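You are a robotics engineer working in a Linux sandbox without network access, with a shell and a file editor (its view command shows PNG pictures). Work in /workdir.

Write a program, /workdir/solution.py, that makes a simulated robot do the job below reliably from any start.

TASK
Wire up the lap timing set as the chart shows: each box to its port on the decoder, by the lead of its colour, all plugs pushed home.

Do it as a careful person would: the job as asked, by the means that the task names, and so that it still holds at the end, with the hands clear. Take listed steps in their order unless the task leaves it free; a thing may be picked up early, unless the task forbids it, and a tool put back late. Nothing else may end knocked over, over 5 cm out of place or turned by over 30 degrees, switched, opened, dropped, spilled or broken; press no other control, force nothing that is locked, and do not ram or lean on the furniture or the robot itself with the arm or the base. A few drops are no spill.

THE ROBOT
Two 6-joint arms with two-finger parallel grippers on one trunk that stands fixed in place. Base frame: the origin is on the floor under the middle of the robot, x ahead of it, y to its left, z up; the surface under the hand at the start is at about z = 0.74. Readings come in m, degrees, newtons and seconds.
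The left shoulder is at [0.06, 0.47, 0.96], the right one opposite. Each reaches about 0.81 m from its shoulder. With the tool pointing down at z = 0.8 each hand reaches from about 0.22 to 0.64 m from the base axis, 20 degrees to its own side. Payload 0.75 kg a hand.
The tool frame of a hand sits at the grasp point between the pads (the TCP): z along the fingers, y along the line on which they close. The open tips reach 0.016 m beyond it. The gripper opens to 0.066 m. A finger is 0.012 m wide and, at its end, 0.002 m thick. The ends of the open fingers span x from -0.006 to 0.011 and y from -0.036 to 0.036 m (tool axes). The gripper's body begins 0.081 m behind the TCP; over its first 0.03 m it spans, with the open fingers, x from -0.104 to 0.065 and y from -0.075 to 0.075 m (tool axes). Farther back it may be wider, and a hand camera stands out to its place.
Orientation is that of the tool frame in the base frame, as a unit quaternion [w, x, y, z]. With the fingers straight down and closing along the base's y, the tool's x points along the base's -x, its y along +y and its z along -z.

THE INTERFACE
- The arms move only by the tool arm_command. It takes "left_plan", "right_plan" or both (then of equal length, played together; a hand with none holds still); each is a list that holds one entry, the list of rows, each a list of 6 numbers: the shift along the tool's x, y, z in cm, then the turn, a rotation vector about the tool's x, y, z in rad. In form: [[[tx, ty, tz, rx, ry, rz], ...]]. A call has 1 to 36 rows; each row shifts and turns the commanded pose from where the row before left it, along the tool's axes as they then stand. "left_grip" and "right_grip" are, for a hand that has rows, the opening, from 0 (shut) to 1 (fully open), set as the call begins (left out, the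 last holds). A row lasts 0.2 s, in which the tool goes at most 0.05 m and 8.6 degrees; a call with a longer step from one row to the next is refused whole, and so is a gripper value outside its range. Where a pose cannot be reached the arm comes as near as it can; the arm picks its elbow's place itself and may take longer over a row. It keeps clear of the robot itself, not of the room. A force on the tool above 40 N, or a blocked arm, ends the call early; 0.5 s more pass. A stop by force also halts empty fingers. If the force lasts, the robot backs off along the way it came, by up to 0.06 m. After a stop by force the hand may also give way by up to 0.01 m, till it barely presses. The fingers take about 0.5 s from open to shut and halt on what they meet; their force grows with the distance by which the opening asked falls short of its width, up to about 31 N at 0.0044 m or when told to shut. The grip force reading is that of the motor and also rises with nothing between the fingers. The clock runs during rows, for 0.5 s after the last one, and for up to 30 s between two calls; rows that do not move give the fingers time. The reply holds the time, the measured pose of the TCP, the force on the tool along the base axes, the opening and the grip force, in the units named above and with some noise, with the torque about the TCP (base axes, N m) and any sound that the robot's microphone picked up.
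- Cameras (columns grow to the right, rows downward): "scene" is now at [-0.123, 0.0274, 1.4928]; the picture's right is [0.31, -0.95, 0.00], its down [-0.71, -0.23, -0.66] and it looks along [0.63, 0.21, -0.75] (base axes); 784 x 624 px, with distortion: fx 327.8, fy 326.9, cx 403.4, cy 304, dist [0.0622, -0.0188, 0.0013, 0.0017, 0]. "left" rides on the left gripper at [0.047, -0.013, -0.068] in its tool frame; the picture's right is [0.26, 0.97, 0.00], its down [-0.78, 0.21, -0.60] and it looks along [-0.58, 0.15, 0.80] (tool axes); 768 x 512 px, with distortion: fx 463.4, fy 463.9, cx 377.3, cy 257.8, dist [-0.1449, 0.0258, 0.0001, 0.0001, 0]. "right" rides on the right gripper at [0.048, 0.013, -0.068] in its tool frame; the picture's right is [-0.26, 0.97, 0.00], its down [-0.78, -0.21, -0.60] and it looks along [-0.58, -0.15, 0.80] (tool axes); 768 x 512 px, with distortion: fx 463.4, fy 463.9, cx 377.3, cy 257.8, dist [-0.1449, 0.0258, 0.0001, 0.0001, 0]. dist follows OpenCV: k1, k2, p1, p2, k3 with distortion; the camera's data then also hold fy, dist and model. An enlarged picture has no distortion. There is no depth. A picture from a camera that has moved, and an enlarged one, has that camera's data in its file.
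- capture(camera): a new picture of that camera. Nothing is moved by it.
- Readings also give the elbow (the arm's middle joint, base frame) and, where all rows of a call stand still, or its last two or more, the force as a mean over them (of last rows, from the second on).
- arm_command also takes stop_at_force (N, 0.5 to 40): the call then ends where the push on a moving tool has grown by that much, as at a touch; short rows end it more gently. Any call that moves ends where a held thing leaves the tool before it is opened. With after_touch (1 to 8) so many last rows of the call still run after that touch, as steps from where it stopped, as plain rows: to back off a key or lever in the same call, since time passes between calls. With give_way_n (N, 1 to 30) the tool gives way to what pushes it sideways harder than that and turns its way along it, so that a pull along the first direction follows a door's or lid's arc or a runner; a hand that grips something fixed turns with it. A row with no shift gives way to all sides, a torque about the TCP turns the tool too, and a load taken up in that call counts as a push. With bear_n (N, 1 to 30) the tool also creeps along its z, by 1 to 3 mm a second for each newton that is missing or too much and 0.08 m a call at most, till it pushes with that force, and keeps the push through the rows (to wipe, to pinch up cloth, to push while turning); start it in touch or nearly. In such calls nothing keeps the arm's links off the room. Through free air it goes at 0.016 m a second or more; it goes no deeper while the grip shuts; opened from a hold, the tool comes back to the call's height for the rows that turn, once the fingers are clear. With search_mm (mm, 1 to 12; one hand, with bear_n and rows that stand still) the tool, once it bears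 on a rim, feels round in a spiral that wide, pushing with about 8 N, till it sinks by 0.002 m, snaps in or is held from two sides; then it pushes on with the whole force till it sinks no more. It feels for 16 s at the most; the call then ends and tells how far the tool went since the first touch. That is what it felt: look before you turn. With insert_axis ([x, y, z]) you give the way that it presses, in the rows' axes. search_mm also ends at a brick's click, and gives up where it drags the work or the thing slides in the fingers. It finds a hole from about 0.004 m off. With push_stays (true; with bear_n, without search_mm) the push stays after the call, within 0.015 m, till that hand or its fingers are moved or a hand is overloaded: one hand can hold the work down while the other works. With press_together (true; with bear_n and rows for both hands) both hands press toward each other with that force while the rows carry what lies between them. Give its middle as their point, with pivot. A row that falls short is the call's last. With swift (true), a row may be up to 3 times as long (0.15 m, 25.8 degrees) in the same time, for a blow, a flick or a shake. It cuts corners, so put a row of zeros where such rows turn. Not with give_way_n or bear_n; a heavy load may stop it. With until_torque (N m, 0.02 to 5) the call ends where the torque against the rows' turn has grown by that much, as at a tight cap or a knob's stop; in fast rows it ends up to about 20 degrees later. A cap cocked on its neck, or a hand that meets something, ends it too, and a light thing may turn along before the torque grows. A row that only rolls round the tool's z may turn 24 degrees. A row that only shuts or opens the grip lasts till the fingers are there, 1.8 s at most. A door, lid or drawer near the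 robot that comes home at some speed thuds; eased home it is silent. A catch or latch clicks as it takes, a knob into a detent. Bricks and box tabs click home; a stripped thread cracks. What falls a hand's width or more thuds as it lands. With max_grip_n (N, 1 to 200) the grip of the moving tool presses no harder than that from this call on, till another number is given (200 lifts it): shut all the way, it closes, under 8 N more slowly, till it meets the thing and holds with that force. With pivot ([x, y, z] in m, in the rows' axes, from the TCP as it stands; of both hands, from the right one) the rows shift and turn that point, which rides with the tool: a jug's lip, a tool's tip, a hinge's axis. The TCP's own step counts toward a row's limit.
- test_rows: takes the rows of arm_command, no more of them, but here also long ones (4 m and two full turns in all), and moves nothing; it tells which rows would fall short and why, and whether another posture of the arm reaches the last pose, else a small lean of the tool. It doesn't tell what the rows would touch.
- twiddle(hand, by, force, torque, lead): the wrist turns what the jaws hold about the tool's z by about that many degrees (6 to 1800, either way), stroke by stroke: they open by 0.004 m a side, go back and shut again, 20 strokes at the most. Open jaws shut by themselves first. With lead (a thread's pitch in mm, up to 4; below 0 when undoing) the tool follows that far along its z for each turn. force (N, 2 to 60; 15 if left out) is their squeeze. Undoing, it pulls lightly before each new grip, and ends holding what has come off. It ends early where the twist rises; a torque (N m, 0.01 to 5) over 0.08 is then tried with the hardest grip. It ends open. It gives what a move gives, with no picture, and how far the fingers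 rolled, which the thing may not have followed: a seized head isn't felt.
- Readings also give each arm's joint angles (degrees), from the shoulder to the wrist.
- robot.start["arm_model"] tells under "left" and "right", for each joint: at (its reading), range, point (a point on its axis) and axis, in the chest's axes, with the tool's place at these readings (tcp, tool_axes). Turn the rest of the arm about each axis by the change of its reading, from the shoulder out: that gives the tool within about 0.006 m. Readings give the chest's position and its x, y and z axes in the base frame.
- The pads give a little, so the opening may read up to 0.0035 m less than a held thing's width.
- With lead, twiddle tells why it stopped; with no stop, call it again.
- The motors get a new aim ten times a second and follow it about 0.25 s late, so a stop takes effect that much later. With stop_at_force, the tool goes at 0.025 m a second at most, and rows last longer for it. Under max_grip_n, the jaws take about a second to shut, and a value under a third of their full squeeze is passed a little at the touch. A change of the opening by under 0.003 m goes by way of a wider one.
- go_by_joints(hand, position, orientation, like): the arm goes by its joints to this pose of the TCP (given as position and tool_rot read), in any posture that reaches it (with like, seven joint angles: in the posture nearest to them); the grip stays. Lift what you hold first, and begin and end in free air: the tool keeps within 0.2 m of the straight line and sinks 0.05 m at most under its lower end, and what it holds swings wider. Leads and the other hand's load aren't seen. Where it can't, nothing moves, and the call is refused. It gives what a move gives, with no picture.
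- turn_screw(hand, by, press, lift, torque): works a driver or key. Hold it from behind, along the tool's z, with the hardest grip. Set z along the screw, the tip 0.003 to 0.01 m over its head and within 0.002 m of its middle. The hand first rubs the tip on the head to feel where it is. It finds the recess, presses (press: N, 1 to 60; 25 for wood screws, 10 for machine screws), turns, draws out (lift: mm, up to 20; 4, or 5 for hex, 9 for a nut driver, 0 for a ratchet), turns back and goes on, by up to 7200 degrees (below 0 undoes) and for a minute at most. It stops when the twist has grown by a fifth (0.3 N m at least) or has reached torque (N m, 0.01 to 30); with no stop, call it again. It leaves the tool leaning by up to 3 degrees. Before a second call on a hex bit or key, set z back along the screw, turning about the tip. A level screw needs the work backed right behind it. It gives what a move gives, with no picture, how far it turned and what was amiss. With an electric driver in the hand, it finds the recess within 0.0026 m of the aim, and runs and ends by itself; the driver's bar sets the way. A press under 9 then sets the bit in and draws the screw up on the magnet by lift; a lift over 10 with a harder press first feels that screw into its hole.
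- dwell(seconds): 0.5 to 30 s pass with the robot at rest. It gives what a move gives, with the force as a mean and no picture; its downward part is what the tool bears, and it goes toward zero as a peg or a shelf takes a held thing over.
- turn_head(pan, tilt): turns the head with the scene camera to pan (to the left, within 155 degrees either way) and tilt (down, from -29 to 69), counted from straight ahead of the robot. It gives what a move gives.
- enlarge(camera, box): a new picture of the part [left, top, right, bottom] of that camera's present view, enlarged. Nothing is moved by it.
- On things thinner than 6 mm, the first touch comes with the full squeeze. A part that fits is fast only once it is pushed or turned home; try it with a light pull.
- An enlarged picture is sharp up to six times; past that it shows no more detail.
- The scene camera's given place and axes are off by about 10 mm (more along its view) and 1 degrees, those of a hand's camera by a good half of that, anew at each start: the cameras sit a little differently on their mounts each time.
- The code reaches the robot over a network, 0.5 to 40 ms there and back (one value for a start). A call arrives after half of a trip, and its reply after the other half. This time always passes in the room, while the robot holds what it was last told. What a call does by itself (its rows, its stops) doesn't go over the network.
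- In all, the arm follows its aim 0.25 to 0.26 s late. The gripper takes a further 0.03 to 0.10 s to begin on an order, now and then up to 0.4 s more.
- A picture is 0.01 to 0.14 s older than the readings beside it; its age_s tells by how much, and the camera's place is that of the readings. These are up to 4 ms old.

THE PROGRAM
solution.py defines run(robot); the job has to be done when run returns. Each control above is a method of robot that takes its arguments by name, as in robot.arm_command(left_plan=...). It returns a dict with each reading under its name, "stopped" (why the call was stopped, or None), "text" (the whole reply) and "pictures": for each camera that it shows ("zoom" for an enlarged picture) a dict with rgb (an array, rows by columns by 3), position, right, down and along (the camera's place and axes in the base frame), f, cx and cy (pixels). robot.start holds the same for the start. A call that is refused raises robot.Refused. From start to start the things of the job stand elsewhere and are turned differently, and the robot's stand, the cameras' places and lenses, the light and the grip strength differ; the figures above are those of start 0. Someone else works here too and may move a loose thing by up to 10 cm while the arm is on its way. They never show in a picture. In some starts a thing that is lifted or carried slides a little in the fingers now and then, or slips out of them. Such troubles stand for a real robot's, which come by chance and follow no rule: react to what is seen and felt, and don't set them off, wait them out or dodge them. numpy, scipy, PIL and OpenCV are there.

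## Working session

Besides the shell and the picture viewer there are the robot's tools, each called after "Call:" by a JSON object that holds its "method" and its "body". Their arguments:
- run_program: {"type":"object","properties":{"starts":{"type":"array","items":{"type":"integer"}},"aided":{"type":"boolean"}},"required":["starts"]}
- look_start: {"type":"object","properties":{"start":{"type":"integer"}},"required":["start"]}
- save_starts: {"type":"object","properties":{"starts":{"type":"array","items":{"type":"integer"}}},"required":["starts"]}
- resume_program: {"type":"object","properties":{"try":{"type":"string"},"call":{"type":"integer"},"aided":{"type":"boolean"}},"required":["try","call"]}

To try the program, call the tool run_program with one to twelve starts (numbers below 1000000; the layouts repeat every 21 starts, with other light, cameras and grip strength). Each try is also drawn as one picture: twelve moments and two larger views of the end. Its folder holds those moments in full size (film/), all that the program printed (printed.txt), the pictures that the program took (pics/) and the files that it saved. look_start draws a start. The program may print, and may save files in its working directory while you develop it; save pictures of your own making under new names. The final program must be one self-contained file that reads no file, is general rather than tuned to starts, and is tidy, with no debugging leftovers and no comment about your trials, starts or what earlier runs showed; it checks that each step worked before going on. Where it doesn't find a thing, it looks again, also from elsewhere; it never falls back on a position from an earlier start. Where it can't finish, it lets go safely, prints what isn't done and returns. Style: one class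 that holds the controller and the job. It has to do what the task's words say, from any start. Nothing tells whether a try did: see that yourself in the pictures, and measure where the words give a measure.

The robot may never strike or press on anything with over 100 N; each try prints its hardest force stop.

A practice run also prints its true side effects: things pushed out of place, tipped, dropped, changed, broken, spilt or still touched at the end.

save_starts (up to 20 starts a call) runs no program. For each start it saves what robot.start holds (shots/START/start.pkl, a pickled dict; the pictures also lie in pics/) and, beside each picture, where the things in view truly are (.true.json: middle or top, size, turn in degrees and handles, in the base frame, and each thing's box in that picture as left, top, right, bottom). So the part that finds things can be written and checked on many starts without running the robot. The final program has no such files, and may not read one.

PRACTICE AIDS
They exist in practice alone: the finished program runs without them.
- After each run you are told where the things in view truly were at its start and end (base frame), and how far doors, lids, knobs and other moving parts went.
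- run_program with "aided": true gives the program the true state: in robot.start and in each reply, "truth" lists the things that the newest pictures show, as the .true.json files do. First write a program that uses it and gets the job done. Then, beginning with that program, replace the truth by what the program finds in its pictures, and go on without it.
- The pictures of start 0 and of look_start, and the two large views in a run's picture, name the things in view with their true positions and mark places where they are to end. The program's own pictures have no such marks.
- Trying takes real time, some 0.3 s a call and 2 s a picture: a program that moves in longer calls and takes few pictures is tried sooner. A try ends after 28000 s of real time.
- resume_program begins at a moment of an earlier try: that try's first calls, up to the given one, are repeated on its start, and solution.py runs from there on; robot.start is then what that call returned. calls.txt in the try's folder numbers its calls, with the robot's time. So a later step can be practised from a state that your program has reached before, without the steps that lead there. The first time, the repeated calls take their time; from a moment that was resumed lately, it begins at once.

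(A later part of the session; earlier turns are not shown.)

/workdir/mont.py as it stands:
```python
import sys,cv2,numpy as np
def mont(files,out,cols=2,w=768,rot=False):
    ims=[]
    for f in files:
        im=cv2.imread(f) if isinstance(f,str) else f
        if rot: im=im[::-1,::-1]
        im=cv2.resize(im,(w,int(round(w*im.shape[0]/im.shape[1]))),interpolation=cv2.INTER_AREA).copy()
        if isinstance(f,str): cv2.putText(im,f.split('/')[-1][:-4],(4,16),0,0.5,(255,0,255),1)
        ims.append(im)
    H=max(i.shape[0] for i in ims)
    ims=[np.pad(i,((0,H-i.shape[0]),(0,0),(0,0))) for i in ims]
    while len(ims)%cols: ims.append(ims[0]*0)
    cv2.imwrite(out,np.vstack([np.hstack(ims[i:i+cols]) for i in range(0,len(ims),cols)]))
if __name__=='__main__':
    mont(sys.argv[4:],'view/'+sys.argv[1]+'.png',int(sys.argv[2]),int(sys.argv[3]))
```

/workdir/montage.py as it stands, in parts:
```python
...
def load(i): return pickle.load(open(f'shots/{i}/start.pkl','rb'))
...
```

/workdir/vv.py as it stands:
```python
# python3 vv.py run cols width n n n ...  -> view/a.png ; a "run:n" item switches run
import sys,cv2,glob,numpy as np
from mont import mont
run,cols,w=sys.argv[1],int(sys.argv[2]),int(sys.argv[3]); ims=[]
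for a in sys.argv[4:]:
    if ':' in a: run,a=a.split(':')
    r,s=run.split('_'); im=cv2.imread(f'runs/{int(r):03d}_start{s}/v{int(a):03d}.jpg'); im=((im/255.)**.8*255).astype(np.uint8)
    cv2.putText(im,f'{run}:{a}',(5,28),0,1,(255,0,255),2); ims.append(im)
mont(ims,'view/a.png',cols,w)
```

Call:
{"method": "run_program", "body": {"starts": [2,3,4,5,6,7,8,9], "aided": true}}

```text
start 2: the program ran to its end; ended at 649 s after 544 calls; force stops 0; side effects: none; picture: runs/018_start2/film.png
truly, at the start (base frame, m): yellow lead middle [0.265, 0.171, 0.742]; yellow plug middle [0.377, 0.229, 0.747], turned -77.0 degrees; yellow plug middle [0.391, 0.167, 0.747], turned -77.0 degrees; red lead middle [0.356, 0.44, 0.743]; red plug middle [0.47, 0.418, 0.747], turned -117.0 degrees; red plug middle [0.441, 0.361, 0.747], turned -117.0 degrees; blue lead middle [0.354, -0.2, 0.743]; blue plug middle [0.432, -0.114, 0.746], turned -59.0 degrees; blue plug middle [0.466, -0.169, 0.746], turned -59.0 degrees; green lead middle [0.302, -0.362, 0.743]; green plug middle [0.395, -0.288, 0.747], turned -67.0 degrees; green plug middle [0.42, -0.347, 0.747], turned -67.0 degrees; white lead middle [0.348, 0.02, 0.743]; white plug middle [0.451, 0.077, 0.747], turned -77.0 degrees; white plug middle [0.466, 0.015, 0.747], turned -77.0 degrees
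truly, at the end (base frame, m): yellow lead middle [0.427, 0.278, 0.759]; yellow plug middle [0.525, 0.42, 0.785], turned -90.0 degrees; yellow plug middle [0.525, 0.15, 0.785], turned -90.0 degrees; red lead middle [0.442, 0.24, 0.77]; red plug middle [0.515, 0.285, 0.785], turned -89.0 degrees; red plug middle [0.515, 0.1, 0.785], turned -90.0 degrees; blue lead middle [0.412, -0.058, 0.759]; blue plug middle [0.514, 0.049, 0.786], turned -88.0 degrees; blue plug middle [0.514, -0.165, 0.785], turned -90.0 degrees; green lead middle [0.418, -0.139, 0.759]; green plug middle [0.517, 0.0, 0.785], turned -90.0 degrees; green plug middle [0.517, -0.268, 0.785], turned -90.0 degrees; white lead middle [0.456, -0.213, 0.785]; white plug middle [0.517, -0.051, 0.785], turned -89.0 degrees; white plug middle [0.517, -0.352, 0.785], turned -90.0 degrees
44:ydL!+stop+held_thing_left_tool;_comm 61:bbR 94:ydL 130:wdR 163:rdL 195:rbL 224:ybL 263:bdS 284:bdL 318:gdS 337:gbR 368:wbR 401:gdR RESEAT 432:gaps[0.3 1.5 0.0 0.0 - -0.2 -0.2 -0.2 -0.5 0.0 -0.5]+miss 473:rdL RESEAT 504:gaps[0.0 2.3 0.0 0.0 -0.2 -0.2 0.0 -0.2 -0.5 0.0 -0.2]+miss | calls 544 cpu 55 t 648.5

start 3: the program ran to its end; ended at 840 s after 691 calls; force stops 5, the hardest at 40 N; side effects: none; picture: runs/018_start3/film.png
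truly, at the start (base frame, m): yellow lead middle [0.27, 0.228, 0.743]; yellow plug middle [0.389, 0.271, 0.747], turned -85.0 degrees; yellow plug middle [0.395, 0.207, 0.747], turned -85.0 degrees; red lead middle [0.318, 0.409, 0.743]; red plug middle [0.431, 0.382, 0.747], turned -120.0 degrees; red plug middle [0.4, 0.327, 0.747], turned -120.0 degrees; blue lead middle [0.288, -0.056, 0.743]; blue plug middle [0.399, -0.088, 0.747], turned -122.0 degrees; blue plug middle [0.366, -0.141, 0.746], turned -120.0 degrees; green lead middle [0.309, -0.32, 0.743]; green plug middle [0.427, -0.307, 0.747], turned -99.0 degrees; green plug middle [0.416, -0.37, 0.747], turned -99.0 degrees; white lead middle [0.295, -0.029, 0.744]; white plug middle [0.384, 0.054, 0.747], turned -60.0 degrees; white plug middle [0.41, -0.004, 0.747], turned -67.0 degrees
truly, at the end (base frame, m): yellow lead middle [0.368, 0.283, 0.759]; yellow plug middle [0.475, 0.42, 0.785], turned -90.0 degrees; yellow plug middle [0.475, 0.15, 0.785], turned -90.0 degrees; red lead middle [0.358, 0.195, 0.759]; red plug middle [0.465, 0.285, 0.785], turned -90.0 degrees; red plug middle [0.464, 0.1, 0.786], turned -91.0 degrees; blue lead middle [0.398, -0.096, 0.773]; blue plug middle [0.464, 0.05, 0.786], turned 90.0 degrees; blue plug middle [0.464, -0.164, 0.784], turned -91.0 degrees; green lead middle [0.403, -0.116, 0.773]; green plug middle [0.467, 0.0, 0.785], turned -90.0 degrees; green plug middle [0.467, -0.268, 0.785], turned -91.0 degrees; white lead middle [0.378, -0.191, 0.77]; white plug middle [0.466, -0.05, 0.785], turned -89.0 degrees; white plug middle [0.467, -0.352, 0.785], turned -91.0 degrees
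46:bbR 73:ydL+miss+miss 186:ybL 222:rdL 253:rbL 281:gbR 315:wbR 346:wdR 385:gdR+stop 425:bdR!+covered+nocatch+miss+stop+stop+miss+stop+stop+miss+nocatch+nocatch+plug_does_not_go_into_its_port+stop+stop 543:bdR!+plug_is_not_where_it_was_seen 554:bdR!+plug_is_not_where_it_was_seen 565:bdR!+plug_is_not_where_it_was_seen 574:bdR!+plug_is_not_where_it_was_seen 583:bdR!+plug_is_not_where_it_was_seen 592:bdR!+plug_is_not_where_it_was_seen 603:bdR!+plug_is_not_where_it_was_seen 614:bdR!+plug_does_not_sit_well_in_fing 638:bdR 667:gaps[-0.2 -0.8 0.0 -0.8 -0.8 0.0 0.3 0.5 0.3 0.7] | calls 691 cpu 59 t 839.6

start 4: the program ran to its end; ended at 1089 s after 926 calls; force stops 48, the hardest at 42 N; side effects: none; picture: runs/018_start4/film.png
truly, at the start (base frame, m): yellow lead middle [0.283, 0.255, 0.743]; yellow plug middle [0.407, 0.235, 0.747], turned -115.0 degrees; yellow plug middle [0.382, 0.176, 0.747], turned -114.0 degrees; red lead middle [0.305, 0.374, 0.744]; red plug middle [0.422, 0.377, 0.747], turned -104.0 degrees; red plug middle [0.405, 0.314, 0.747], turned -105.0 degrees; blue lead middle [0.276, -0.072, 0.742]; blue plug middle [0.386, -0.035, 0.746], turned -87.0 degrees; blue plug middle [0.389, -0.099, 0.746], turned -87.0 degrees; green lead middle [0.291, -0.332, 0.743]; green plug middle [0.389, -0.266, 0.747], turned -72.0 degrees; green plug middle [0.409, -0.327, 0.747], turned -72.0 degrees; white lead middle [0.324, 0.122, 0.743]; white plug middle [0.446, 0.105, 0.747], turned -121.0 degrees; white plug middle [0.413, 0.051, 0.747], turned -121.0 degrees
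truly, at the end (base frame, m): yellow lead middle [0.435, 0.261, 0.766]; yellow plug middle [0.525, 0.42, 0.785], turned -88.0 degrees; yellow plug middle [0.525, 0.15, 0.785], turned -91.0 degrees; red lead middle [0.441, 0.206, 0.77]; red plug middle [0.514, 0.284, 0.785], turned -87.0 degrees; red plug middle [0.514, 0.1, 0.785], turned -90.0 degrees; blue lead middle [0.411, -0.062, 0.757]; blue plug middle [0.514, 0.049, 0.785], turned -89.0 degrees; blue plug middle [0.514, -0.164, 0.785], turned -92.0 degrees; green lead middle [0.388, -0.159, 0.751]; green plug middle [0.46, 0.0, 0.748], turned -60.0 degrees; green plug middle [0.517, -0.268, 0.785], turned -91.0 degrees; white lead middle [0.424, -0.205, 0.761]; white plug middle [0.516, -0.05, 0.785], turned -89.0 degrees; white plug middle [0.517, -0.352, 0.785], turned -91.0 degrees
Traceback (most recent call last):
  File "/workdir/dev.py", line 106, in go
    try: (what or Dev.run)(s)
         ~~~~~~~~~~~~~~~~~^^^
  File "core", line 1324, in run
  File "core", line 1318, in wire
  File "/workdir/dev.py", line 98, in work
    if s.robot.n>s.limit: raise RuntimeError('too many calls')
                          ^^^^^^^^^^^^^^^^^^^^^^^^^^^^^^^^^^^^
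RuntimeError: too many calls

44:bbR 75:ydL 113:ybL!+miss+stop+miss+stop+miss+stop+stop+miss+nocatch+stop+miss+plug_does_not_go_into_its_port 265:ybL 301:rbL 330:rdL 359:gbS 378:bdS 397:wdL!+stop+force_on_tool_passed_its_limit 412:wbR 445:bdL 478:wdR+nocatch+nocatch+stop+stop 530:gdR!+covered+stop+stop+stop+miss+stop+stop+stop+stop+stop+stop+stop+stop+force_on_tool_passed_its_limit 595:gbR 625:gdR!+stop+stop+stop+miss+stop+stop+stop+force_on_tool_passed_its_limit+stop 688:gdR!+stop+stop+miss+stop+stop+stop+stop+miss+nocatch+stop+stop+stop+miss+nocatch+miss+plug_does_not_go_into_its_port 809:gdR!+stop+stop+stop+miss+stop+stop+stop+stop+stop+miss+stop+stop+stop+stop+miss+stop+force_on_tool_passed_its_limit | calls 926 cpu 69 t 1088.9

start 5: the program ran to its end; ended at 887 s after 695 calls; force stops 7, the hardest at 47 N; side effects: none; picture: runs/018_start5/film.png
truly, at the start (base frame, m): yellow lead middle [0.32, 0.056, 0.743]; yellow plug middle [0.423, 0.129, 0.747], turned -70.0 degrees; yellow plug middle [0.444, 0.073, 0.747], turned -65.0 degrees; red lead middle [0.337, 0.223, 0.743]; red plug middle [0.446, 0.264, 0.747], turned -85.0 degrees; red plug middle [0.451, 0.2, 0.747], turned -85.0 degrees; blue lead middle [0.319, -0.168, 0.743]; blue plug middle [0.431, -0.2, 0.746], turned -122.0 degrees; blue plug middle [0.397, -0.254, 0.746], turned -122.0 degrees; green lead middle [0.258, -0.436, 0.741]; green plug middle [0.345, -0.355, 0.747], turned -63.0 degrees; green plug middle [0.374, -0.411, 0.747], turned -63.0 degrees; white lead middle [0.32, 0.0, 0.745]; white plug middle [0.438, 0.019, 0.747], turned -92.0 degrees; white plug middle [0.43, -0.041, 0.747], turned -97.0 degrees
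truly, at the end (base frame, m): yellow lead middle [0.415, 0.178, 0.758]; yellow plug middle [0.525, 0.32, 0.785], turned -89.0 degrees; yellow plug middle [0.525, 0.05, 0.785], turned -90.0 degrees; red lead middle [0.419, 0.12, 0.76]; red plug middle [0.515, 0.184, 0.786], turned -89.0 degrees; red plug middle [0.514, 0.0, 0.786], turned -90.0 degrees; blue lead middle [0.397, -0.241, 0.754]; blue plug middle [0.487, -0.138, 0.753], turned -50.0 degrees; blue plug middle [0.514, -0.265, 0.785], turned -90.0 degrees; green lead middle [0.415, -0.235, 0.761]; green plug middle [0.517, -0.1, 0.785], turned -89.0 degrees; green plug middle [0.517, -0.368, 0.785], turned -91.0 degrees; white lead middle [0.425, -0.289, 0.766]; white plug middle [0.517, -0.15, 0.785], turned -91.0 degrees; white plug middle [0.517, -0.452, 0.785], turned -90.0 degrees
Not done: the blue lead is not plugged home in the decoder.
44:bbR 72:ybL 106:gbR 135:gdR 166:ydL 206:wbR 238:wdR+stop+stop+stop+miss+miss 328:bdR!+stop+held_thing_left_tool;_comm 345:rdL 376:rbL 407:bdR!+plug_is_not_where_it_was_seen 416:bdS+plug_is_not_where_it_was_seen 427:bdR!+plug_is_not_where_it_was_seen 438:bdR!+stop+plug_does_not_sit_well_in_fing 462:bdR!+plug_is_not_where_it_was_seen 471:bdR!+plug_is_not_where_it_was_seen 480:bdR!+stop+force_on_tool_passed_its_limit 493:bdR!+stop+force_on_tool_passed_its_limit SCOUT RESEAT RESEAT 533:gaps[0.0 -0.2 0.0 -0.2 1.3 0.5 0.3 -0.2 2.3 0.3 0.0 -]+stop+miss+miss SCOUT 616:gaps[-0.2 -0.2 0.0 -0.2 0.7 0.3 -0.2 0.3 0.0 -] SCOUT 671:gaps[0.0 0.0 0.0 -0.2 0.7 0.3 -0.2 0.5 0.0 -] | calls 695 cpu 84 t 887.3

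start 6: the program ran to its end; ended at 507 s after 404 calls; force stops 1, the hardest at 40 N; side effects: none; picture: runs/018_start6/film.png
truly, at the start (base frame, m): yellow lead middle [0.313, 0.174, 0.744]; yellow plug middle [0.427, 0.225, 0.747], turned -79.0 degrees; yellow plug middle [0.442, 0.166, 0.747], turned -84.0 degrees; red lead middle [0.314, 0.389, 0.743]; red plug middle [0.43, 0.384, 0.747], turned -108.0 degrees; red plug middle [0.41, 0.324, 0.747], turned -108.0 degrees; blue lead middle [0.347, -0.046, 0.743]; blue plug middle [0.461, -0.027, 0.746], turned -96.0 degrees; blue plug middle [0.454, -0.09, 0.746], turned -96.0 degrees; green lead middle [0.356, -0.253, 0.743]; green plug middle [0.453, -0.185, 0.747], turned -70.0 degrees; green plug middle [0.475, -0.245, 0.747], turned -70.0 degrees; white lead middle [0.336, 0.136, 0.743]; white plug middle [0.455, 0.103, 0.747], turned -121.0 degrees; white plug middle [0.406, 0.044, 0.747], turned -122.0 degrees
truly, at the end (base frame, m): yellow lead middle [0.416, 0.275, 0.779]; yellow plug middle [0.525, 0.42, 0.785], turned -90.0 degrees; yellow plug middle [0.525, 0.15, 0.785], turned -90.0 degrees; red lead middle [0.413, 0.226, 0.763]; red plug middle [0.515, 0.284, 0.786], turned -88.0 degrees; red plug middle [0.514, 0.1, 0.785], turned -91.0 degrees; blue lead middle [0.41, -0.06, 0.758]; blue plug middle [0.514, 0.049, 0.786], turned -88.0 degrees; blue plug middle [0.514, -0.165, 0.785], turned -91.0 degrees; green lead middle [0.42, -0.137, 0.76]; green plug middle [0.517, 0.0, 0.785], turned -90.0 degrees; green plug middle [0.517, -0.268, 0.785], turned -90.0 degrees; white lead middle [0.422, -0.198, 0.764]; white plug middle [0.517, -0.05, 0.785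], turned -90.0 degrees; white plug middle [0.517, -0.352, 0.785], turned -91.0 degrees
44:gbR 73:ydL 108:ybL 145:bbR 175:wbR 206:bdL 236:wdR 268:gdR+stop 300:rdL 332:rbL!+hook+hook+a_cable_hangs_on_plug 353:rbL 380:gaps[0.3 0.0 0.3 0.5 -0.2 0.0 0.0 -0.5 0.0 -0.2] | calls 404 cpu 42 t 506.8

start 7: the program ran to its end; ended at 531 s after 428 calls; force stops 1, the hardest at 40 N; side effects: none; picture: runs/018_start7/film.png
truly, at the start (base frame, m): yellow lead middle [0.333, 0.065, 0.744]; yellow plug middle [0.445, 0.123, 0.747], turned -73.0 degrees; yellow plug middle [0.461, 0.061, 0.747], turned -81.0 degrees; red lead middle [0.373, 0.335, 0.743]; red plug middle [0.483, 0.298, 0.747], turned -125.0 degrees; red plug middle [0.446, 0.246, 0.747], turned -125.0 degrees; blue lead middle [0.338, -0.231, 0.743]; blue plug middle [0.436, -0.167, 0.746], turned -73.0 degrees; blue plug middle [0.454, -0.229, 0.746], turned -73.0 degrees; green lead middle [0.364, -0.375, 0.743]; green plug middle [0.476, -0.414, 0.747], turned -125.0 degrees; green plug middle [0.44, -0.467, 0.747], turned -125.0 degrees; white lead middle [0.367, -0.039, 0.743]; white plug middle [0.477, 0.006, 0.747], turned -84.0 degrees; white plug middle [0.484, -0.058, 0.747], turned -84.0 degrees
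truly, at the end (base frame, m): yellow lead middle [0.416, 0.184, 0.763]; yellow plug middle [0.525, 0.32, 0.785], turned -90.0 degrees; yellow plug middle [0.525, 0.05, 0.785], turned -90.0 degrees; red lead middle [0.407, 0.093, 0.759]; red plug middle [0.514, 0.185, 0.786], turned -90.0 degrees; red plug middle [0.515, 0.0, 0.785], turned -90.0 degrees; blue lead middle [0.414, -0.17, 0.757]; blue plug middle [0.514, -0.05, 0.784], turned -89.0 degrees; blue plug middle [0.514, -0.265, 0.785], turned -90.0 degrees; green lead middle [0.415, -0.227, 0.761]; green plug middle [0.517, -0.1, 0.785], turned -90.0 degrees; green plug middle [0.517, -0.368, 0.785], turned -91.0 degrees; white lead middle [0.424, -0.298, 0.761]; white plug middle [0.516, -0.15, 0.785], turned -90.0 degrees; white plug middle [0.517, -0.452, 0.785], turned -90.0 degrees
46:bbR 76:ydL 116:gdR 147:gbR 177:wbR 208:bdR+nocatch+stop+nocatch 269:wdR 306:rdL 336:rbL 370:ybL 404:gaps[-0.2 0.0 0.0 0.0 0.0 -0.5 0.5 -0.2 -0.2 -0.2] | calls 428 cpu 41 t 531.4

start 8: the program ran to its end; ended at 926 s after 709 calls; force stops 4, the hardest at 40 N; side effects: none; picture: runs/018_start8/film.png
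truly, at the start (base frame, m): yellow lead middle [0.244, 0.168, 0.744]; yellow plug middle [0.364, 0.207, 0.747], turned -87.0 degrees; yellow plug middle [0.368, 0.139, 0.747], turned -87.0 degrees; red lead middle [0.316, 0.344, 0.743]; red plug middle [0.414, 0.408, 0.747], turned -73.0 degrees; red plug middle [0.432, 0.347, 0.747], turned -73.0 degrees; blue lead middle [0.31, -0.199, 0.744]; blue plug middle [0.395, -0.119, 0.746], turned -63.0 degrees; blue plug middle [0.422, -0.177, 0.746], turned -64.0 degrees; green lead middle [0.282, -0.316, 0.743]; green plug middle [0.393, -0.281, 0.747], turned -86.0 degrees; green plug middle [0.399, -0.339, 0.747], turned -87.0 degrees; white lead middle [0.26, 0.032, 0.744]; white plug middle [0.372, 0.058, 0.747], turned -96.0 degrees; white plug middle [0.374, -0.006, 0.747], turned -92.0 degrees
truly, at the end (base frame, m): yellow lead middle [0.366, 0.229, 0.761]; yellow plug middle [0.475, 0.37, 0.785], turned -90.0 degrees; yellow plug middle [0.475, 0.1, 0.785], turned -90.0 degrees; red lead middle [0.356, 0.148, 0.763]; red plug middle [0.465, 0.235, 0.785], turned -90.0 degrees; red plug middle [0.464, 0.05, 0.786], turned -91.0 degrees; blue lead middle [0.372, -0.145, 0.757]; blue plug middle [0.338, -0.036, 0.75], turned 121.0 degrees; blue plug middle [0.464, -0.215, 0.785], turned -90.0 degrees; green lead middle [0.368, -0.183, 0.758]; green plug middle [0.467, -0.05, 0.785], turned -89.0 degrees; green plug middle [0.467, -0.318, 0.785], turned -90.0 degrees; white lead middle [0.374, -0.25, 0.76]; white plug middle [0.467, -0.1, 0.785], turned -90.0 degrees; white plug middle [0.467, -0.402, 0.785], turned -91.0 degrees
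Not done: the blue lead is not plugged home in the decoder.
42:bbR 70:ydL 105:gbR 136:gdR 171:wbR 203:rdL 234:rbL 264:ybL 299:bdR+miss 351:wdR!+hook+hook+a_cable_hangs_on_plug 375:wdR!+hook+hook+a_cable_hangs_on_plug 399:wdR!+stop+stop+miss+stop+force_on_tool_passed_its_limit+stop+stop+stop+stop 444:wdR 477:gaps[-0.2 -0.5 0.5 -0.2 - 0.0 0.0 -0.5 0.3 0.0] 504:bdR!+plug_is_not_where_it_was_seen 513:bdR!+plug_is_not_where_it_was_seen 524:bdR!+plug_is_not_where_it_was_seen 533:bdR!+plug_is_not_where_it_was_seen 544:bdR!+plug_is_not_where_it_was_seen 553:bdR!+plug_is_not_where_it_was_seen 562:bdR!+plug_is_not_where_it_was_seen 571:bdR!+plug_is_not_where_it_was_seen 582:bdR!+plug_is_not_where_it_was_seen 593:bdR!+plug_is_not_where_it_was_seen SCOUT 630:gaps[-0.2 -0.2 0.5 -0.2 - 0.0 0.0 -0.5 0.3 0.3] SCOUT 685:gaps[-0.2 -0.5 0.5 -0.2 - 0.0 0.0 -0.5 0.3 0.0] | calls 709 cpu 90 t 925.6

start 9: the program ran to its end; ended at 553 s after 459 calls; force stops 1, the hardest at 40 N; side effects: none; picture: runs/018_start9/film.png
truly, at the start (base frame, m): yellow lead middle [0.254, 0.237, 0.743]; yellow plug middle [0.374, 0.195, 0.747], turned -121.0 degrees; yellow plug middle [0.339, 0.144, 0.747], turned -124.0 degrees; red lead middle [0.306, 0.32, 0.744]; red plug middle [0.423, 0.33, 0.747], turned -102.0 degrees; red plug middle [0.408, 0.268, 0.747], turned -100.0 degrees; blue lead middle [0.276, -0.209, 0.743]; blue plug middle [0.391, -0.191, 0.746], turned -97.0 degrees; blue plug middle [0.383, -0.254, 0.746], turned -97.0 degrees; green lead middle [0.3, -0.399, 0.743]; green plug middle [0.396, -0.329, 0.747], turned -70.0 degrees; green plug middle [0.418, -0.388, 0.747], turned -70.0 degrees; white lead middle [0.285, -0.06, 0.743]; white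 plug middle [0.403, -0.047, 0.747], turned -99.0 degrees; white plug middle [0.393, -0.11, 0.747], turned -99.0 degrees
truly, at the end (base frame, m): yellow lead middle [0.371, 0.218, 0.768]; yellow plug middle [0.475, 0.1, 0.785], turned 91.0 degrees; yellow plug middle [0.475, 0.37, 0.785], turned -90.0 degrees; red lead middle [0.357, 0.146, 0.76]; red plug middle [0.465, 0.235, 0.785], turned -89.0 degrees; red plug middle [0.465, 0.05, 0.785], turned -91.0 degrees; blue lead middle [0.361, -0.109, 0.757]; blue plug middle [0.464, -0.001, 0.785], turned -87.0 degrees; blue plug middle [0.464, -0.215, 0.785], turned -90.0 degrees; green lead middle [0.366, -0.182, 0.759]; green plug middle [0.467, -0.05, 0.785], turned -90.0 degrees; green plug middle [0.467, -0.318, 0.785], turned -90.0 degrees; white lead middle [0.385, -0.249, 0.783]; white plug middle [0.467, -0.402, 0.785], turned -91.0 degrees; white plug middle [0.467, -0.1, 0.785], turned -90.0 degrees
42:rdL 74:rbL 103:bdR+stop 137:bbR 171:ybL+nocatch 221:ydL 258:wdS 281:wdR 317:gdR 351:gbR 382:wbR!+hook+plug_does_not_sit_well_in_fing 405:wbR 435:gaps[0.0 0.0 0.3 0.3 -0.2 0.7 0.3 -0.2 0.3 0.5] | calls 459 cpu 44 t 552.7
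```

```bash
cd /workdir; sed -n '/^625 JOB/,/^688 SURVEY/p' runs/018_start4/trace.txt | cut -c1-150 | grep -v "look marks" | sed 's/np.int64//; s/stopped in row.*//' | sed -n 8,75p
```

```text
632     drive r [463 -31 773] err [-4.   0.4 -8.7] rot 1.0 q [ 51  45  90 119 -11  76] dq [-0.5 -0.1  0.2] F [0.5, 2.7, 4.6] 
633     drive r [463 -32 758] err [-1.9  0.2 -2.6] rot 0.4 q [ 51  47  89 113 -10  82] dq [-0.3  0.1  0.2] F [-5.7, -3.8, 8.3] 
634     drive r [463 -32 758] err [-1.7  0.2 -2.3] rot 0.4 q [ 51  47  89 114 -10  80] dq [ 0.7  0.1 -0.8] F [-1.5, 1.3, -4.3] 
635     drive r [463 -32 758] err [ 0.2 -0.1 -1. ] rot 0.3 q [ 51  47  89 111 -10  84] dq [-2.   0.3  2.2] F [1.3, 3.3, -5.4] 
636   grip 0.0 0.0124
637     drive r [467 -34 848] err [-0.  -3.4 -7.2] rot 0.9 q [ 50  36  90 143 -18  51] dq [-0.6 -0.1  0.6] F [0.4, 0.1, -8.6] 
638   held sitting,hooked (np.True_, False) [-0.  -0.  -1.3] [-0.9  0.   0. ] gap 0.0124 TRUTH err [-0.4 -2.9 -1.3] yaw 30 tilt 87
639     drive r [469   9 807] err [-0.1 -1.1  1.4] rot 0.4 q [ 59  53  63 134 -48  86] dq [ 0.1 -0.1  0.2] F [-11.7, -16.9, 5.0] 
640   held sitting,hooked (np.True_, False) [-0.  -0.   0.1] [ 0. -0.  0.] gap 0.0124 TRUTH err [-0.  -3.4 -0.3] yaw 0 tilt 88
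641     drive r [485   8 796] err [ 0.4 -1.2  0.6] rot 0.6 q [ 58  56  59 134 -47  85] dq [-0.3  0.3  0.8] F [-12.5, -19.6, 5.3] 
642     drive r [488   7 795] err [ 0.5  1.  -0.1] rot 0.7 q [ 57  57  58 135 -47  84] dq [-0.3  0.4  0.9] F [-14.6, -19.4, 5.3] 
643     drive r [491   7 795] err [1.4 1.9 1.1] rot 0.7 q [ 57  57  57 135 -47  83] dq [0.  0.3 0.3] F [-11.9, -20.9, 4.1] 
644       press [ 0.  -1.2  0.3] (3, 0, 0) -> [ 1.  -1.1  0.9] F [-12.9, -17.3, 4.3]
645       press [2.  0.1 0.3] (6, 1.8, 0) -> [3.8 0.1 1.1] F [-18.0, -23.6, 4.1]
645   FEEL h 0.3 roll 0 1.0
646       press [4.8 0.1 1.1] (9, 0, 0) -> [ 7.1 -0.   0.9] F [-16.6, -14.6, 3.4]
647       press [ 8.1 -0.   0.9] ((9), 0, 0) -> [8.4 0.2 1.1] F [-22.8, -23.3, 4.8]
648       press [9.4 0.2 1.1] ((9), 0, 0) -> [8.9 0.3 1. ] F [-24.2, -24.5, 4.5]
649       press [9.9 0.3 1. ] ((12), 0, 0) -> [9.3 0.3 0.8] F [-24.0, -24.3, 5.7]
650     TROUBLE 
650       press [10.3  0.3  0.8] ((15), 0, 0) -> [ 9.8 -0.2  0.9] F [5.2, 9.1, 0.4]
651       press [10.8 -0.2  0.9] ((15), 0, 0) -> [ 9.8 -0.1  0.7] F [-6.0, 4.6, -12.5]
652     TROUBLE 
652       press [10.8 -0.1  0.7] ((18), 0, 0) -> [10.  -0.2  0.9] F [0.4, -0.5, -0.1]
653       press [11.  -0.2  0.9] ((21), 0, 0) -> [10.3  0.1  0.6] F [-3.3, 17.0, -12.7]
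654     TROUBLE 
654       press [11.3  0.1  0.6] ((24), 0, 0) -> [12.  -0.2  0.8] F [8.4, 13.8, 0.4]
655       press [12.  -0.2  0.8] (0, 0, 0) -> [11.8 -0.1  0.9] F [9.5, 11.6, -10.1]
655   PUSH False [11.8 -0.1  0.9]
656       press [ 9.3 -0.1  0.9] ((-6), 0, 0) -> [11.6 -0.2  1.2] F [18.7, 21.1, -12.9]
657       press [ 9.1 -0.2  1.2] ((-6), 0, 0) -> [11.6 -0.2  1.3] F [24.0, 24.3, -13.4]
658       press [ 9.1 -0.2  1.3] ((-6), 0, 0) -> [11.6 -0.3  1.3] F [24.7, 25.9, -14.8]
659       press [ 9.1 -0.3  1.3] ((-6), 0, 0) -> [11.5 -0.2  1.3] F [23.8, 24.8, -14.3]
660       press [ 9.  -0.2  1.3] ((-6), 0, 0) -> [11.5 -0.3  1.3] F [23.3, 25.0, -15.1]
661     TROUBLE 
661       press [ 9.  -0.3  1.3] ((-6), 0, 0) -> [11.6 -0.1  1.3] F [7.8, 12.5, -1.0]
662       press [ 9.1 -0.1  1.3] ((-6), 0, 0) -> [11.4 -0.   1.9] F [1.0, -11.9, -14.5]
663       press [ 8.9 -0.   1.9] ((-6), 0, 0) -> [11.3 -0.1  2. ] F [18.1, 15.1, -14.7]
664       press [ 8.8 -0.1  2. ] ((-6), 0, 0) -> [11.2 -0.1  2.1] F [25.7, 25.1, -16.0]
665       press [ 8.7 -0.1  2.1] ((-6), 0, 0) -> [11.2 -0.1  2.1] F [25.2, 23.0, -16.2]
666     TROUBLE 
666       press [ 8.7 -0.1  2.1] ((-6), 0, 0) -> [11.3  0.1  2. ] F [8.0, 11.3, -1.1]
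667       press [8.8 0.1 2. ] ((-6), 0, 0) -> [10.9 -0.5  2.7] F [-6.3, -25.1, -10.1]
668       press [ 8.4 -0.5  2.7] ((-6), 0, 0) -> [10.8 -0.6  2.6] F [23.3, 21.5, -16.8]
669       press [ 8.3 -0.6  2.6] ((-6), 0, 0) -> [10.7 -0.6  2.6] F [22.3, 20.1, -17.7]
670       press [ 8.2 -0.6  2.6] ((-6), 0, 0) -> [10.7 -0.7  2.7] F [22.0, 19.7, -17.5]
671       press [ 8.2 -0.7  2.7] ((-6), 0, 0) -> [10.6 -0.6  2.8] F [23.8, 22.4, -16.7]
672       press [ 8.1 -0.6  2.8] ((-6), 0, 0) -> [10.6 -0.6  2.8] F [22.5, 20.4, -16.3]
673       press [ 8.1 -0.6  2.8] ((-6), 0, 0) -> [10.5 -0.7  2.7] F [21.3, 19.4, -16.7]
674       press [ 8.  -0.7  2.7] ((-6), 0, 0) -> [10.5 -0.7  2.8] F [21.8, 17.7, -16.7]
675       press [ 8.  -0.7  2.8] ((-6), 0, 0) -> [10.4 -0.7  2.8] F [20.5, 17.8, -16.8]
676     TROUBLE 
676     drive r [469   9 807] err [31.2 -1.1 -8.7] rot 0.4 q [ 56  58  55 136 -48  81] dq [ 1.9  0.3 -4.9] F [-19.3, -24.9, 2.9] 
676 PRINT green lead, decoder end: the right arm: 
676   SPOT [430.4  -4. ] 0
677     TROUBLE 
677     drive r [383   9 787] err [109.1   0.5  28.9] rot 1.3 q [ 57  56  57 136 -49  80] dq [  8.2  -3.1 -21.3] F [-13.3, -19.4, 3.1] 
677   SPOT [430.4  -3.3] 0
678     drive r [383   9 787] err [2.5 5.  7.8] rot 1.6 q [ 67  48  77 127 -46 102] dq [-0.9  0.7  0.6] F [-1.4, -1.6, 4.6] 
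679     drive r [424   9 765] err [4.6 3.6 3.2] rot 1.1 q [ 63  54  70 128 -44  98] dq [-0.6  0.4  0.2] F [-10.4, -17.1, 5.2] 
680     drive r [423   8 758] err [3.1 5.3 4.2] rot 1.2 q [ 63  55  70 128 -44  98] dq [-0.2  0.6 -0.1] F [-0.1, -0.7, 4.1] 
681     drive r [424   8 757] err [0.3 3.4 0.9] rot 0.6 q [ 63  55  70 128 -44  99] dq [-0.2  0.3  0.1] F [2.2, 4.1, 2.8] 
682   grip 0.027 0.0274
683     drive r [404   9 790] err [-0.8 -0.7 -5.9] rot 0.7 q [ 65  50  75 128 -45  99] dq [-0.7  1.   0.4] F [8.3, 17.2, -9.1] 
684     drive r [ 340 -470 1000] err [ 0.7 -0.9  0.1] rot 2.2 q [ 14 -36 143 149 -41  52] dq [ 1.9  2.9 -2. ] F [9.7, 4.4, 3.8] 
688 SURVEY [16, 5, 6] g(429,-4,32|1.4)
```

```bash
cd /workdir; python3 - <<'EOF'
import pickle
D=pickle.load(open('runs/018_start4/log.pkl','rb'))
print([(l['n'],l['rep']['heard']) for l in D['log'] if l['rep'].get('heard')])
for l in D['log']:
    if l['n'] in(650,654): print(l['n'],l['rep']['text'][:900],'\n')
print([v['n'] for v in D['views'] if 530<v['n']<830])
EOF
grep -n "PUSH\|FEEL\|JOB" runs/018_start4/trace.txt | cut -d: -f2- | tr '\n' ';' | sed 's/  */ /g' | cut -c1-3000
```

```text
[(66, 'snap'), (104, 'snap'), (292, 'snap'), (321, 'snap'), (350, 'snap'), (436, 'snap'), (469, 'snap'), (521, 'snap'), (616, 'snap')]
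650 time_s: 776.9
left_position: [0.3387, 0.4706, 0.9972]
left_tool_rot: [-0.06, 0.926, 0.166, 0.332]
left_wrist_force: [-0.1, 0.9, -0.4]
left_wrist_torque: [0.0, 0.0, -0.01]
left_finger_gap: 0.0269
left_gripper_force: 0.1
left_joint angles: [15.4, -34.5, 0.0, 141.9, 147.3, -43.7, 53.9]
left_elbow: [-0.0559, 0.502, 1.2407]
right_position: [0.5058, 0.0095, 0.7973]
right_tool_rot: [-0.031, 0.94, -0.014, 0.34]
right_wrist_force: [5.2, 9.1, 0.4]
right_wrist_torque: [0.16, -0.12, -0.04]
right_finger_gap: 0.0124
right_gripper_force: 31.0
right_joint angles: [55.9, 59.4, 0.0, 52.3, 138.1, -49.1, 80.5]
right_elbow: [0.2221, -0.2308, 1.0609]
right joints allow a turn about the tool's z of: [90.0, -250.0]
chest position: [-0.0001, -0.0002, 0.9598]
chest axes: [[1.0, 0.0, 0.0002], [0.0, 1.0, 0.0001], [-0.0002, -0.0001, 1.0]]
head pan, tilt: [0.0, 48.0]
stops so far: 20, the hardest at 42 N
stopped in r 

654 time_s: 781.8
left_position: [0.3387, 0.4706, 0.9972]
left_tool_rot: [-0.06, 0.926, 0.166, 0.332]
left_wrist_force: [-0.5, 0.7, 0.3]
left_wrist_torque: [-0.04, -0.01, -0.02]
left_finger_gap: 0.0269
left_gripper_force: 0.1
left_joint angles: [15.4, -34.5, 0.0, 141.9, 147.3, -43.7, 53.9]
left_elbow: [-0.0559, 0.502, 1.2407]
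right_position: [0.5082, 0.0095, 0.7976]
right_tool_rot: [-0.036, 0.941, -0.019, 0.337]
right_wrist_force: [8.4, 13.8, 0.4]
right_wrist_torque: [-0.2, -0.03, -0.24]
right_finger_gap: 0.0124
right_gripper_force: 31.1
right_joint angles: [55.6, 59.5, 0.0, 51.9, 139.1, -48.9, 80.1]
right_elbow: [0.223, -0.2321, 1.061]
right joints allow a turn about the tool's z of: [90.0, -250.0]
chest position: [-0.0, -0.0001, 0.9598]
chest axes: [[1.0, 0.0, 0.0001], [0.0, 1.0, 0.0], [-0.0001, 0.0, 1.0]]
head pan, tilt: [0.0, 48.0]
stops so far: 22, the hardest at 42 N
stopped in row 3 ( 

[532, 534, 540, 542, 593, 594, 595, 597, 599, 604, 606, 623, 624, 625, 627, 629, 638, 640, 686, 687, 688, 690, 692, 697, 699, 722, 744, 753, 775, 785, 807, 808, 809, 811, 813, 818, 820]
44 JOB ('blue', 'box') right [ 391. -101.] 0;61 FEEL h 0.3 roll 0 0.6;68 PUSH True [ 9.3 1.3 -0.5];75 JOB ('yellow', 'decoder') left [375. 177.5] -20;92 FEEL h 0.3 roll 0 1.1;106 PUSH True [29.7 -0.1 -0.3];113 JOB ('yellow', 'box') left [417. 234.8] -16;129 FEEL h 0.3 roll 0 2.9;142 PUSH False [35.7 5.5 13. ];155 FEEL h 0.3 roll 0 9.0;164 PUSH False [38.1 -7.2 14.6];185 FEEL h -2.0 roll 0 8.9;192 PUSH False [ 37.3 -11.7 17.6];206 FEEL h 2.5 roll 0 10.2;214 PUSH False [ 37.7 -12.1 24.4];228 FEEL h -3.5 roll 0 None;240 FEEL h 4.0 roll 0 10.0;247 PUSH False [ 38.7 -12.4 27.3];265 JOB ('yellow', 'box') left [468. 453.6] -40;281 FEEL h 0.3 roll 10 1.1;294 PUSH True [30.6 0.3 -0.9];301 JOB ('red', 'box') left [483. 369.5] 8;318 FEEL h 0.3 roll 0 1.8;323 PUSH True [10.8 0.2 0.6];330 JOB ('red', 'decoder') left [491. 335.4] 32;346 FEEL h 0.3 roll 0 1.4;352 PUSH True [10. -0.1 0.5];359 JOB ('green', 'box') None [ 406. -329.6] 12;378 JOB ('blue', 'decoder') None [392. -40.7] 32;397 JOB ('white', 'decoder') left [498.2 124.4] -16;412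 JOB ('white', 'box') right [421. 25.3] -48;430 FEEL h 0.3 roll 0 3.4;438 PUSH True [14.7 0.9 0.7];445 JOB ('blue', 'decoder') left [455.9 -78. ] 16;464 FEEL h 0.3 roll 0 0.1;471 PUSH True [ 8.7 -0.4 -0.1];478 JOB ('white', 'decoder') right [460. -32.6] 68;496 FEEL h 0.3 roll 0 None;507 FEEL h 0.3 roll 0 None;515 FEEL h -2.0 roll 0 1.3;523 PUSH True [14.1 0.2 3.8];530 JOB ('green', 'decoder') right [ 393. -268.8] 8;548 FEEL h 0.3 roll 0 0.5;563 PUSH False [12.1 -0.2 1.9];595 JOB ('green', 'box') right [ 457. -275.4] -64;611 FEEL h 0.3 roll 0 1.2;618 PUSH True [14.7 0.6 -0.2];625 JOB ('green', 'decoder') right [472. -37.4] 36;645 FEEL h 0.3 roll 0 1.0;655 PUSH False [11.8 -0.1 0.9];688 JOB ('green', 'decoder') right [429. -4.5] 32;704 FEEL h 0.3 roll 0 0.7;715 PUSH False [8.9 0.4 0.4];727 FEEL h 0.3 roll 0 0.2;740 PUSH False [9.4 0.2 0.3];750 FEEL h -2.0 roll 0 None;759 FEEL h 2.5 roll 0 0.6;770 PUSH False [10.4 0.2 -0.1];782 FEEL h -3.5 roll 0 None;793 FEEL h 4.0 roll 0 0.2;797 PUSH False [0.3 2.4 3.7];809 JOB ('green', 'decoder') right [465.9 -35. ] 16;825 FEEL h 0.3 roll 0 0.6;836 PUSH False [10.1 0.9 -0.7];865 FEEL h 0.3 roll 0 1.9;876 PUSH False [10.8 1.1 -0.1];886 FEEL h -2.0 roll 0 1.8;897 PUSH False [13.1 0.7 -1.2];
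```

```bash
cd /workdir; python3 vv.py 18_4 3 520 640 699 722 744 818 122 124 146 168 2>&1 | tail -1; python3 - <<'EOF'
import pickle
D=pickle.load(open('runs/018_start4/log.pkl','rb'))
print([v['n'] for v in D['views'] if 112<v['n']<265])
EOF
sed -n '/^113 JOB/,/^147 /p' runs/018_start4/trace.txt | cut -c1-150 | grep -v "look marks" | sed 's/np.int64//; s/stopped in row.*//' | sed -n 9,40p
```

```text
TypeError: unsupported operand type(s) for /: 'NoneType' and 'float'
[113, 115, 117, 122, 124, 149, 179, 200, 223, 234, 263, 264]
121     drive l [403 239 845] err [-0.7  0.3 -0. ] rot 0.2 q [ 39  11 134  69 -12 123] dq [-0.  -0.3  0.3] F [6.2, -8.3, -8.7] 
122   held sitting,hooked (np.True_, False) [ 0.  -1.3 -2.1] [0.9 0.  0. ] gap 0.0126 TRUTH err [ 1.5 -3.2 -2.9] yaw -20 tilt 117
123     drive l [448 417 807] err [-0.2  0.1 -0.6] rot 0.3 q [ 12  16 139  36 -16 155] dq [ 0.9  0.3 -0.7] F [3.0, -0.9, 5.9] 
124   held sitting,hooked (np.True_, False) [ 0.  -0.9 -1.3] [0.  0.3 0. ] gap 0.0126 TRUTH err [ 2.8 -2.7 -2.5] yaw 4 tilt 115
125     drive l [463 418 795] err [ 0.6  0.6 -0.1] rot 0.3 q [ 12  20 135  39 -15 153] dq [ 0.1 -0.2  0.1] F [-11.0, 2.1, 5.8] 
126     drive l [466 418 795] err [0.8 1.  1. ] rot 0.4 q [ 12  20 134  40 -15 151] dq [ 0.9 -0.1 -0.7] F [-11.5, 0.6, 4.6] 
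127     drive l [470 417 795] err [ 0.4  1.3 -0.4] rot 0.5 q [ 12  20 133  41 -15 151] dq [ 0.8 -0.1 -0.5] F [-11.1, 1.0, 5.1] 
128       press [0.  1.2 0.3] (3, 0, 0) -> [2.9 1.9 2.9] F [-10.7, 0.6, 4.7]
129       press [3.9 0.7 0.3] (6, -1.8, 0) -> [ 5.1 -0.1  1.3] F [-13.9, 2.1, 7.6]
129   FEEL h 0.3 roll 0 2.9
130       press [ 7.1 -0.1  1.3] (9, 0, 0) -> [7.8 0.3 0.5] F [-20.7, 1.0, 4.2]
131       press [9.8 0.3 0.5] ((9), 0, 0) -> [11.4  0.5  1. ] F [-20.3, 0.9, 5.7]
132       press [13.4  0.5  1. ] ((9), 0, 0) -> [19.2  1.9  4.8] F [-13.4, 0.2, 4.4]
133       press [20.2  1.9  4.8] ((9), 0, 0) -> [27.3  3.8 13.3] F [-4.8, -2.9, -5.4]
134       press [28.3  3.8 13.3] ((9), 0, 0) -> [31.1  3.4 17.3] F [-9.6, -4.5, -4.7]
135       press [32.1  3.4 17.3] ((9), 0, 0) -> [32.2  3.6 17.3] F [-17.1, -1.2, 1.4]
136       press [33.2  3.6 17.3] ((9), 0, 0) -> [32.6  3.5 16.8] F [-22.0, -0.4, 9.6]
137       press [33.6  3.5 16.8] ((12), 0, 0) -> [33.   3.6 16.8] F [-30.0, -0.2, 8.9]
138       press [34.   3.6 16.8] ((15), 0, 0) -> [34.3  3.6 15.6] F [-29.8, -0.8, 8.4]
139       press [35.3  3.6 15.6] ((15), 0, 0) -> [35.2  3.6 15.3] F [-31.6, -0.5, 7.6]
140       press [36.2  3.6 15.3] ((15), 0, 0) -> [36.2  3.5 14.8] F [-33.6, -0.6, 9.0]
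141       press [37.2  3.5 14.8] ((15), 0, 0) -> [36.7  3.7 13.9] F [-34.1, -0.2, 10.4]
142       press [36.7  3.7 13.9] (0, 0, 0) -> [35.7  5.5 13. ] F [4.1, -1.4, -3.4]
142   PUSH False [35.7  5.5 13. ]
143       press [33.2  5.5 13. ] ((-6), 0, 0) -> [28.3  8.9  9.1] F [13.2, -2.3, -8.1]
144       press [25.8  8.9  9.1] ((-6), 0, 0) -> [20.9 11.   5.8] F [13.1, -2.6, -8.4]
145       press [18.4 11.   5.8] ((-6), 0, 0) -> [14.1 12.1  3.8] F [13.0, -2.0, -7.5]
146       press [11.6 12.1  3.8] ((-6), 0, 0) -> [ 6.6 14.8  2.1] F [10.0, -1.8, -6.8]
147       press [ 4.1 14.8  2.1] ((-6), 0, 0) -> [-0.3 16.3 -0. ] F [12.6, -2.8, -7.1]
```

```bash
cd /workdir; python3 vv.py 18_4 3 520 640 699 722 744 818 117 122 124 149 2>&1 | tail -1
```

```text
(no output)
```

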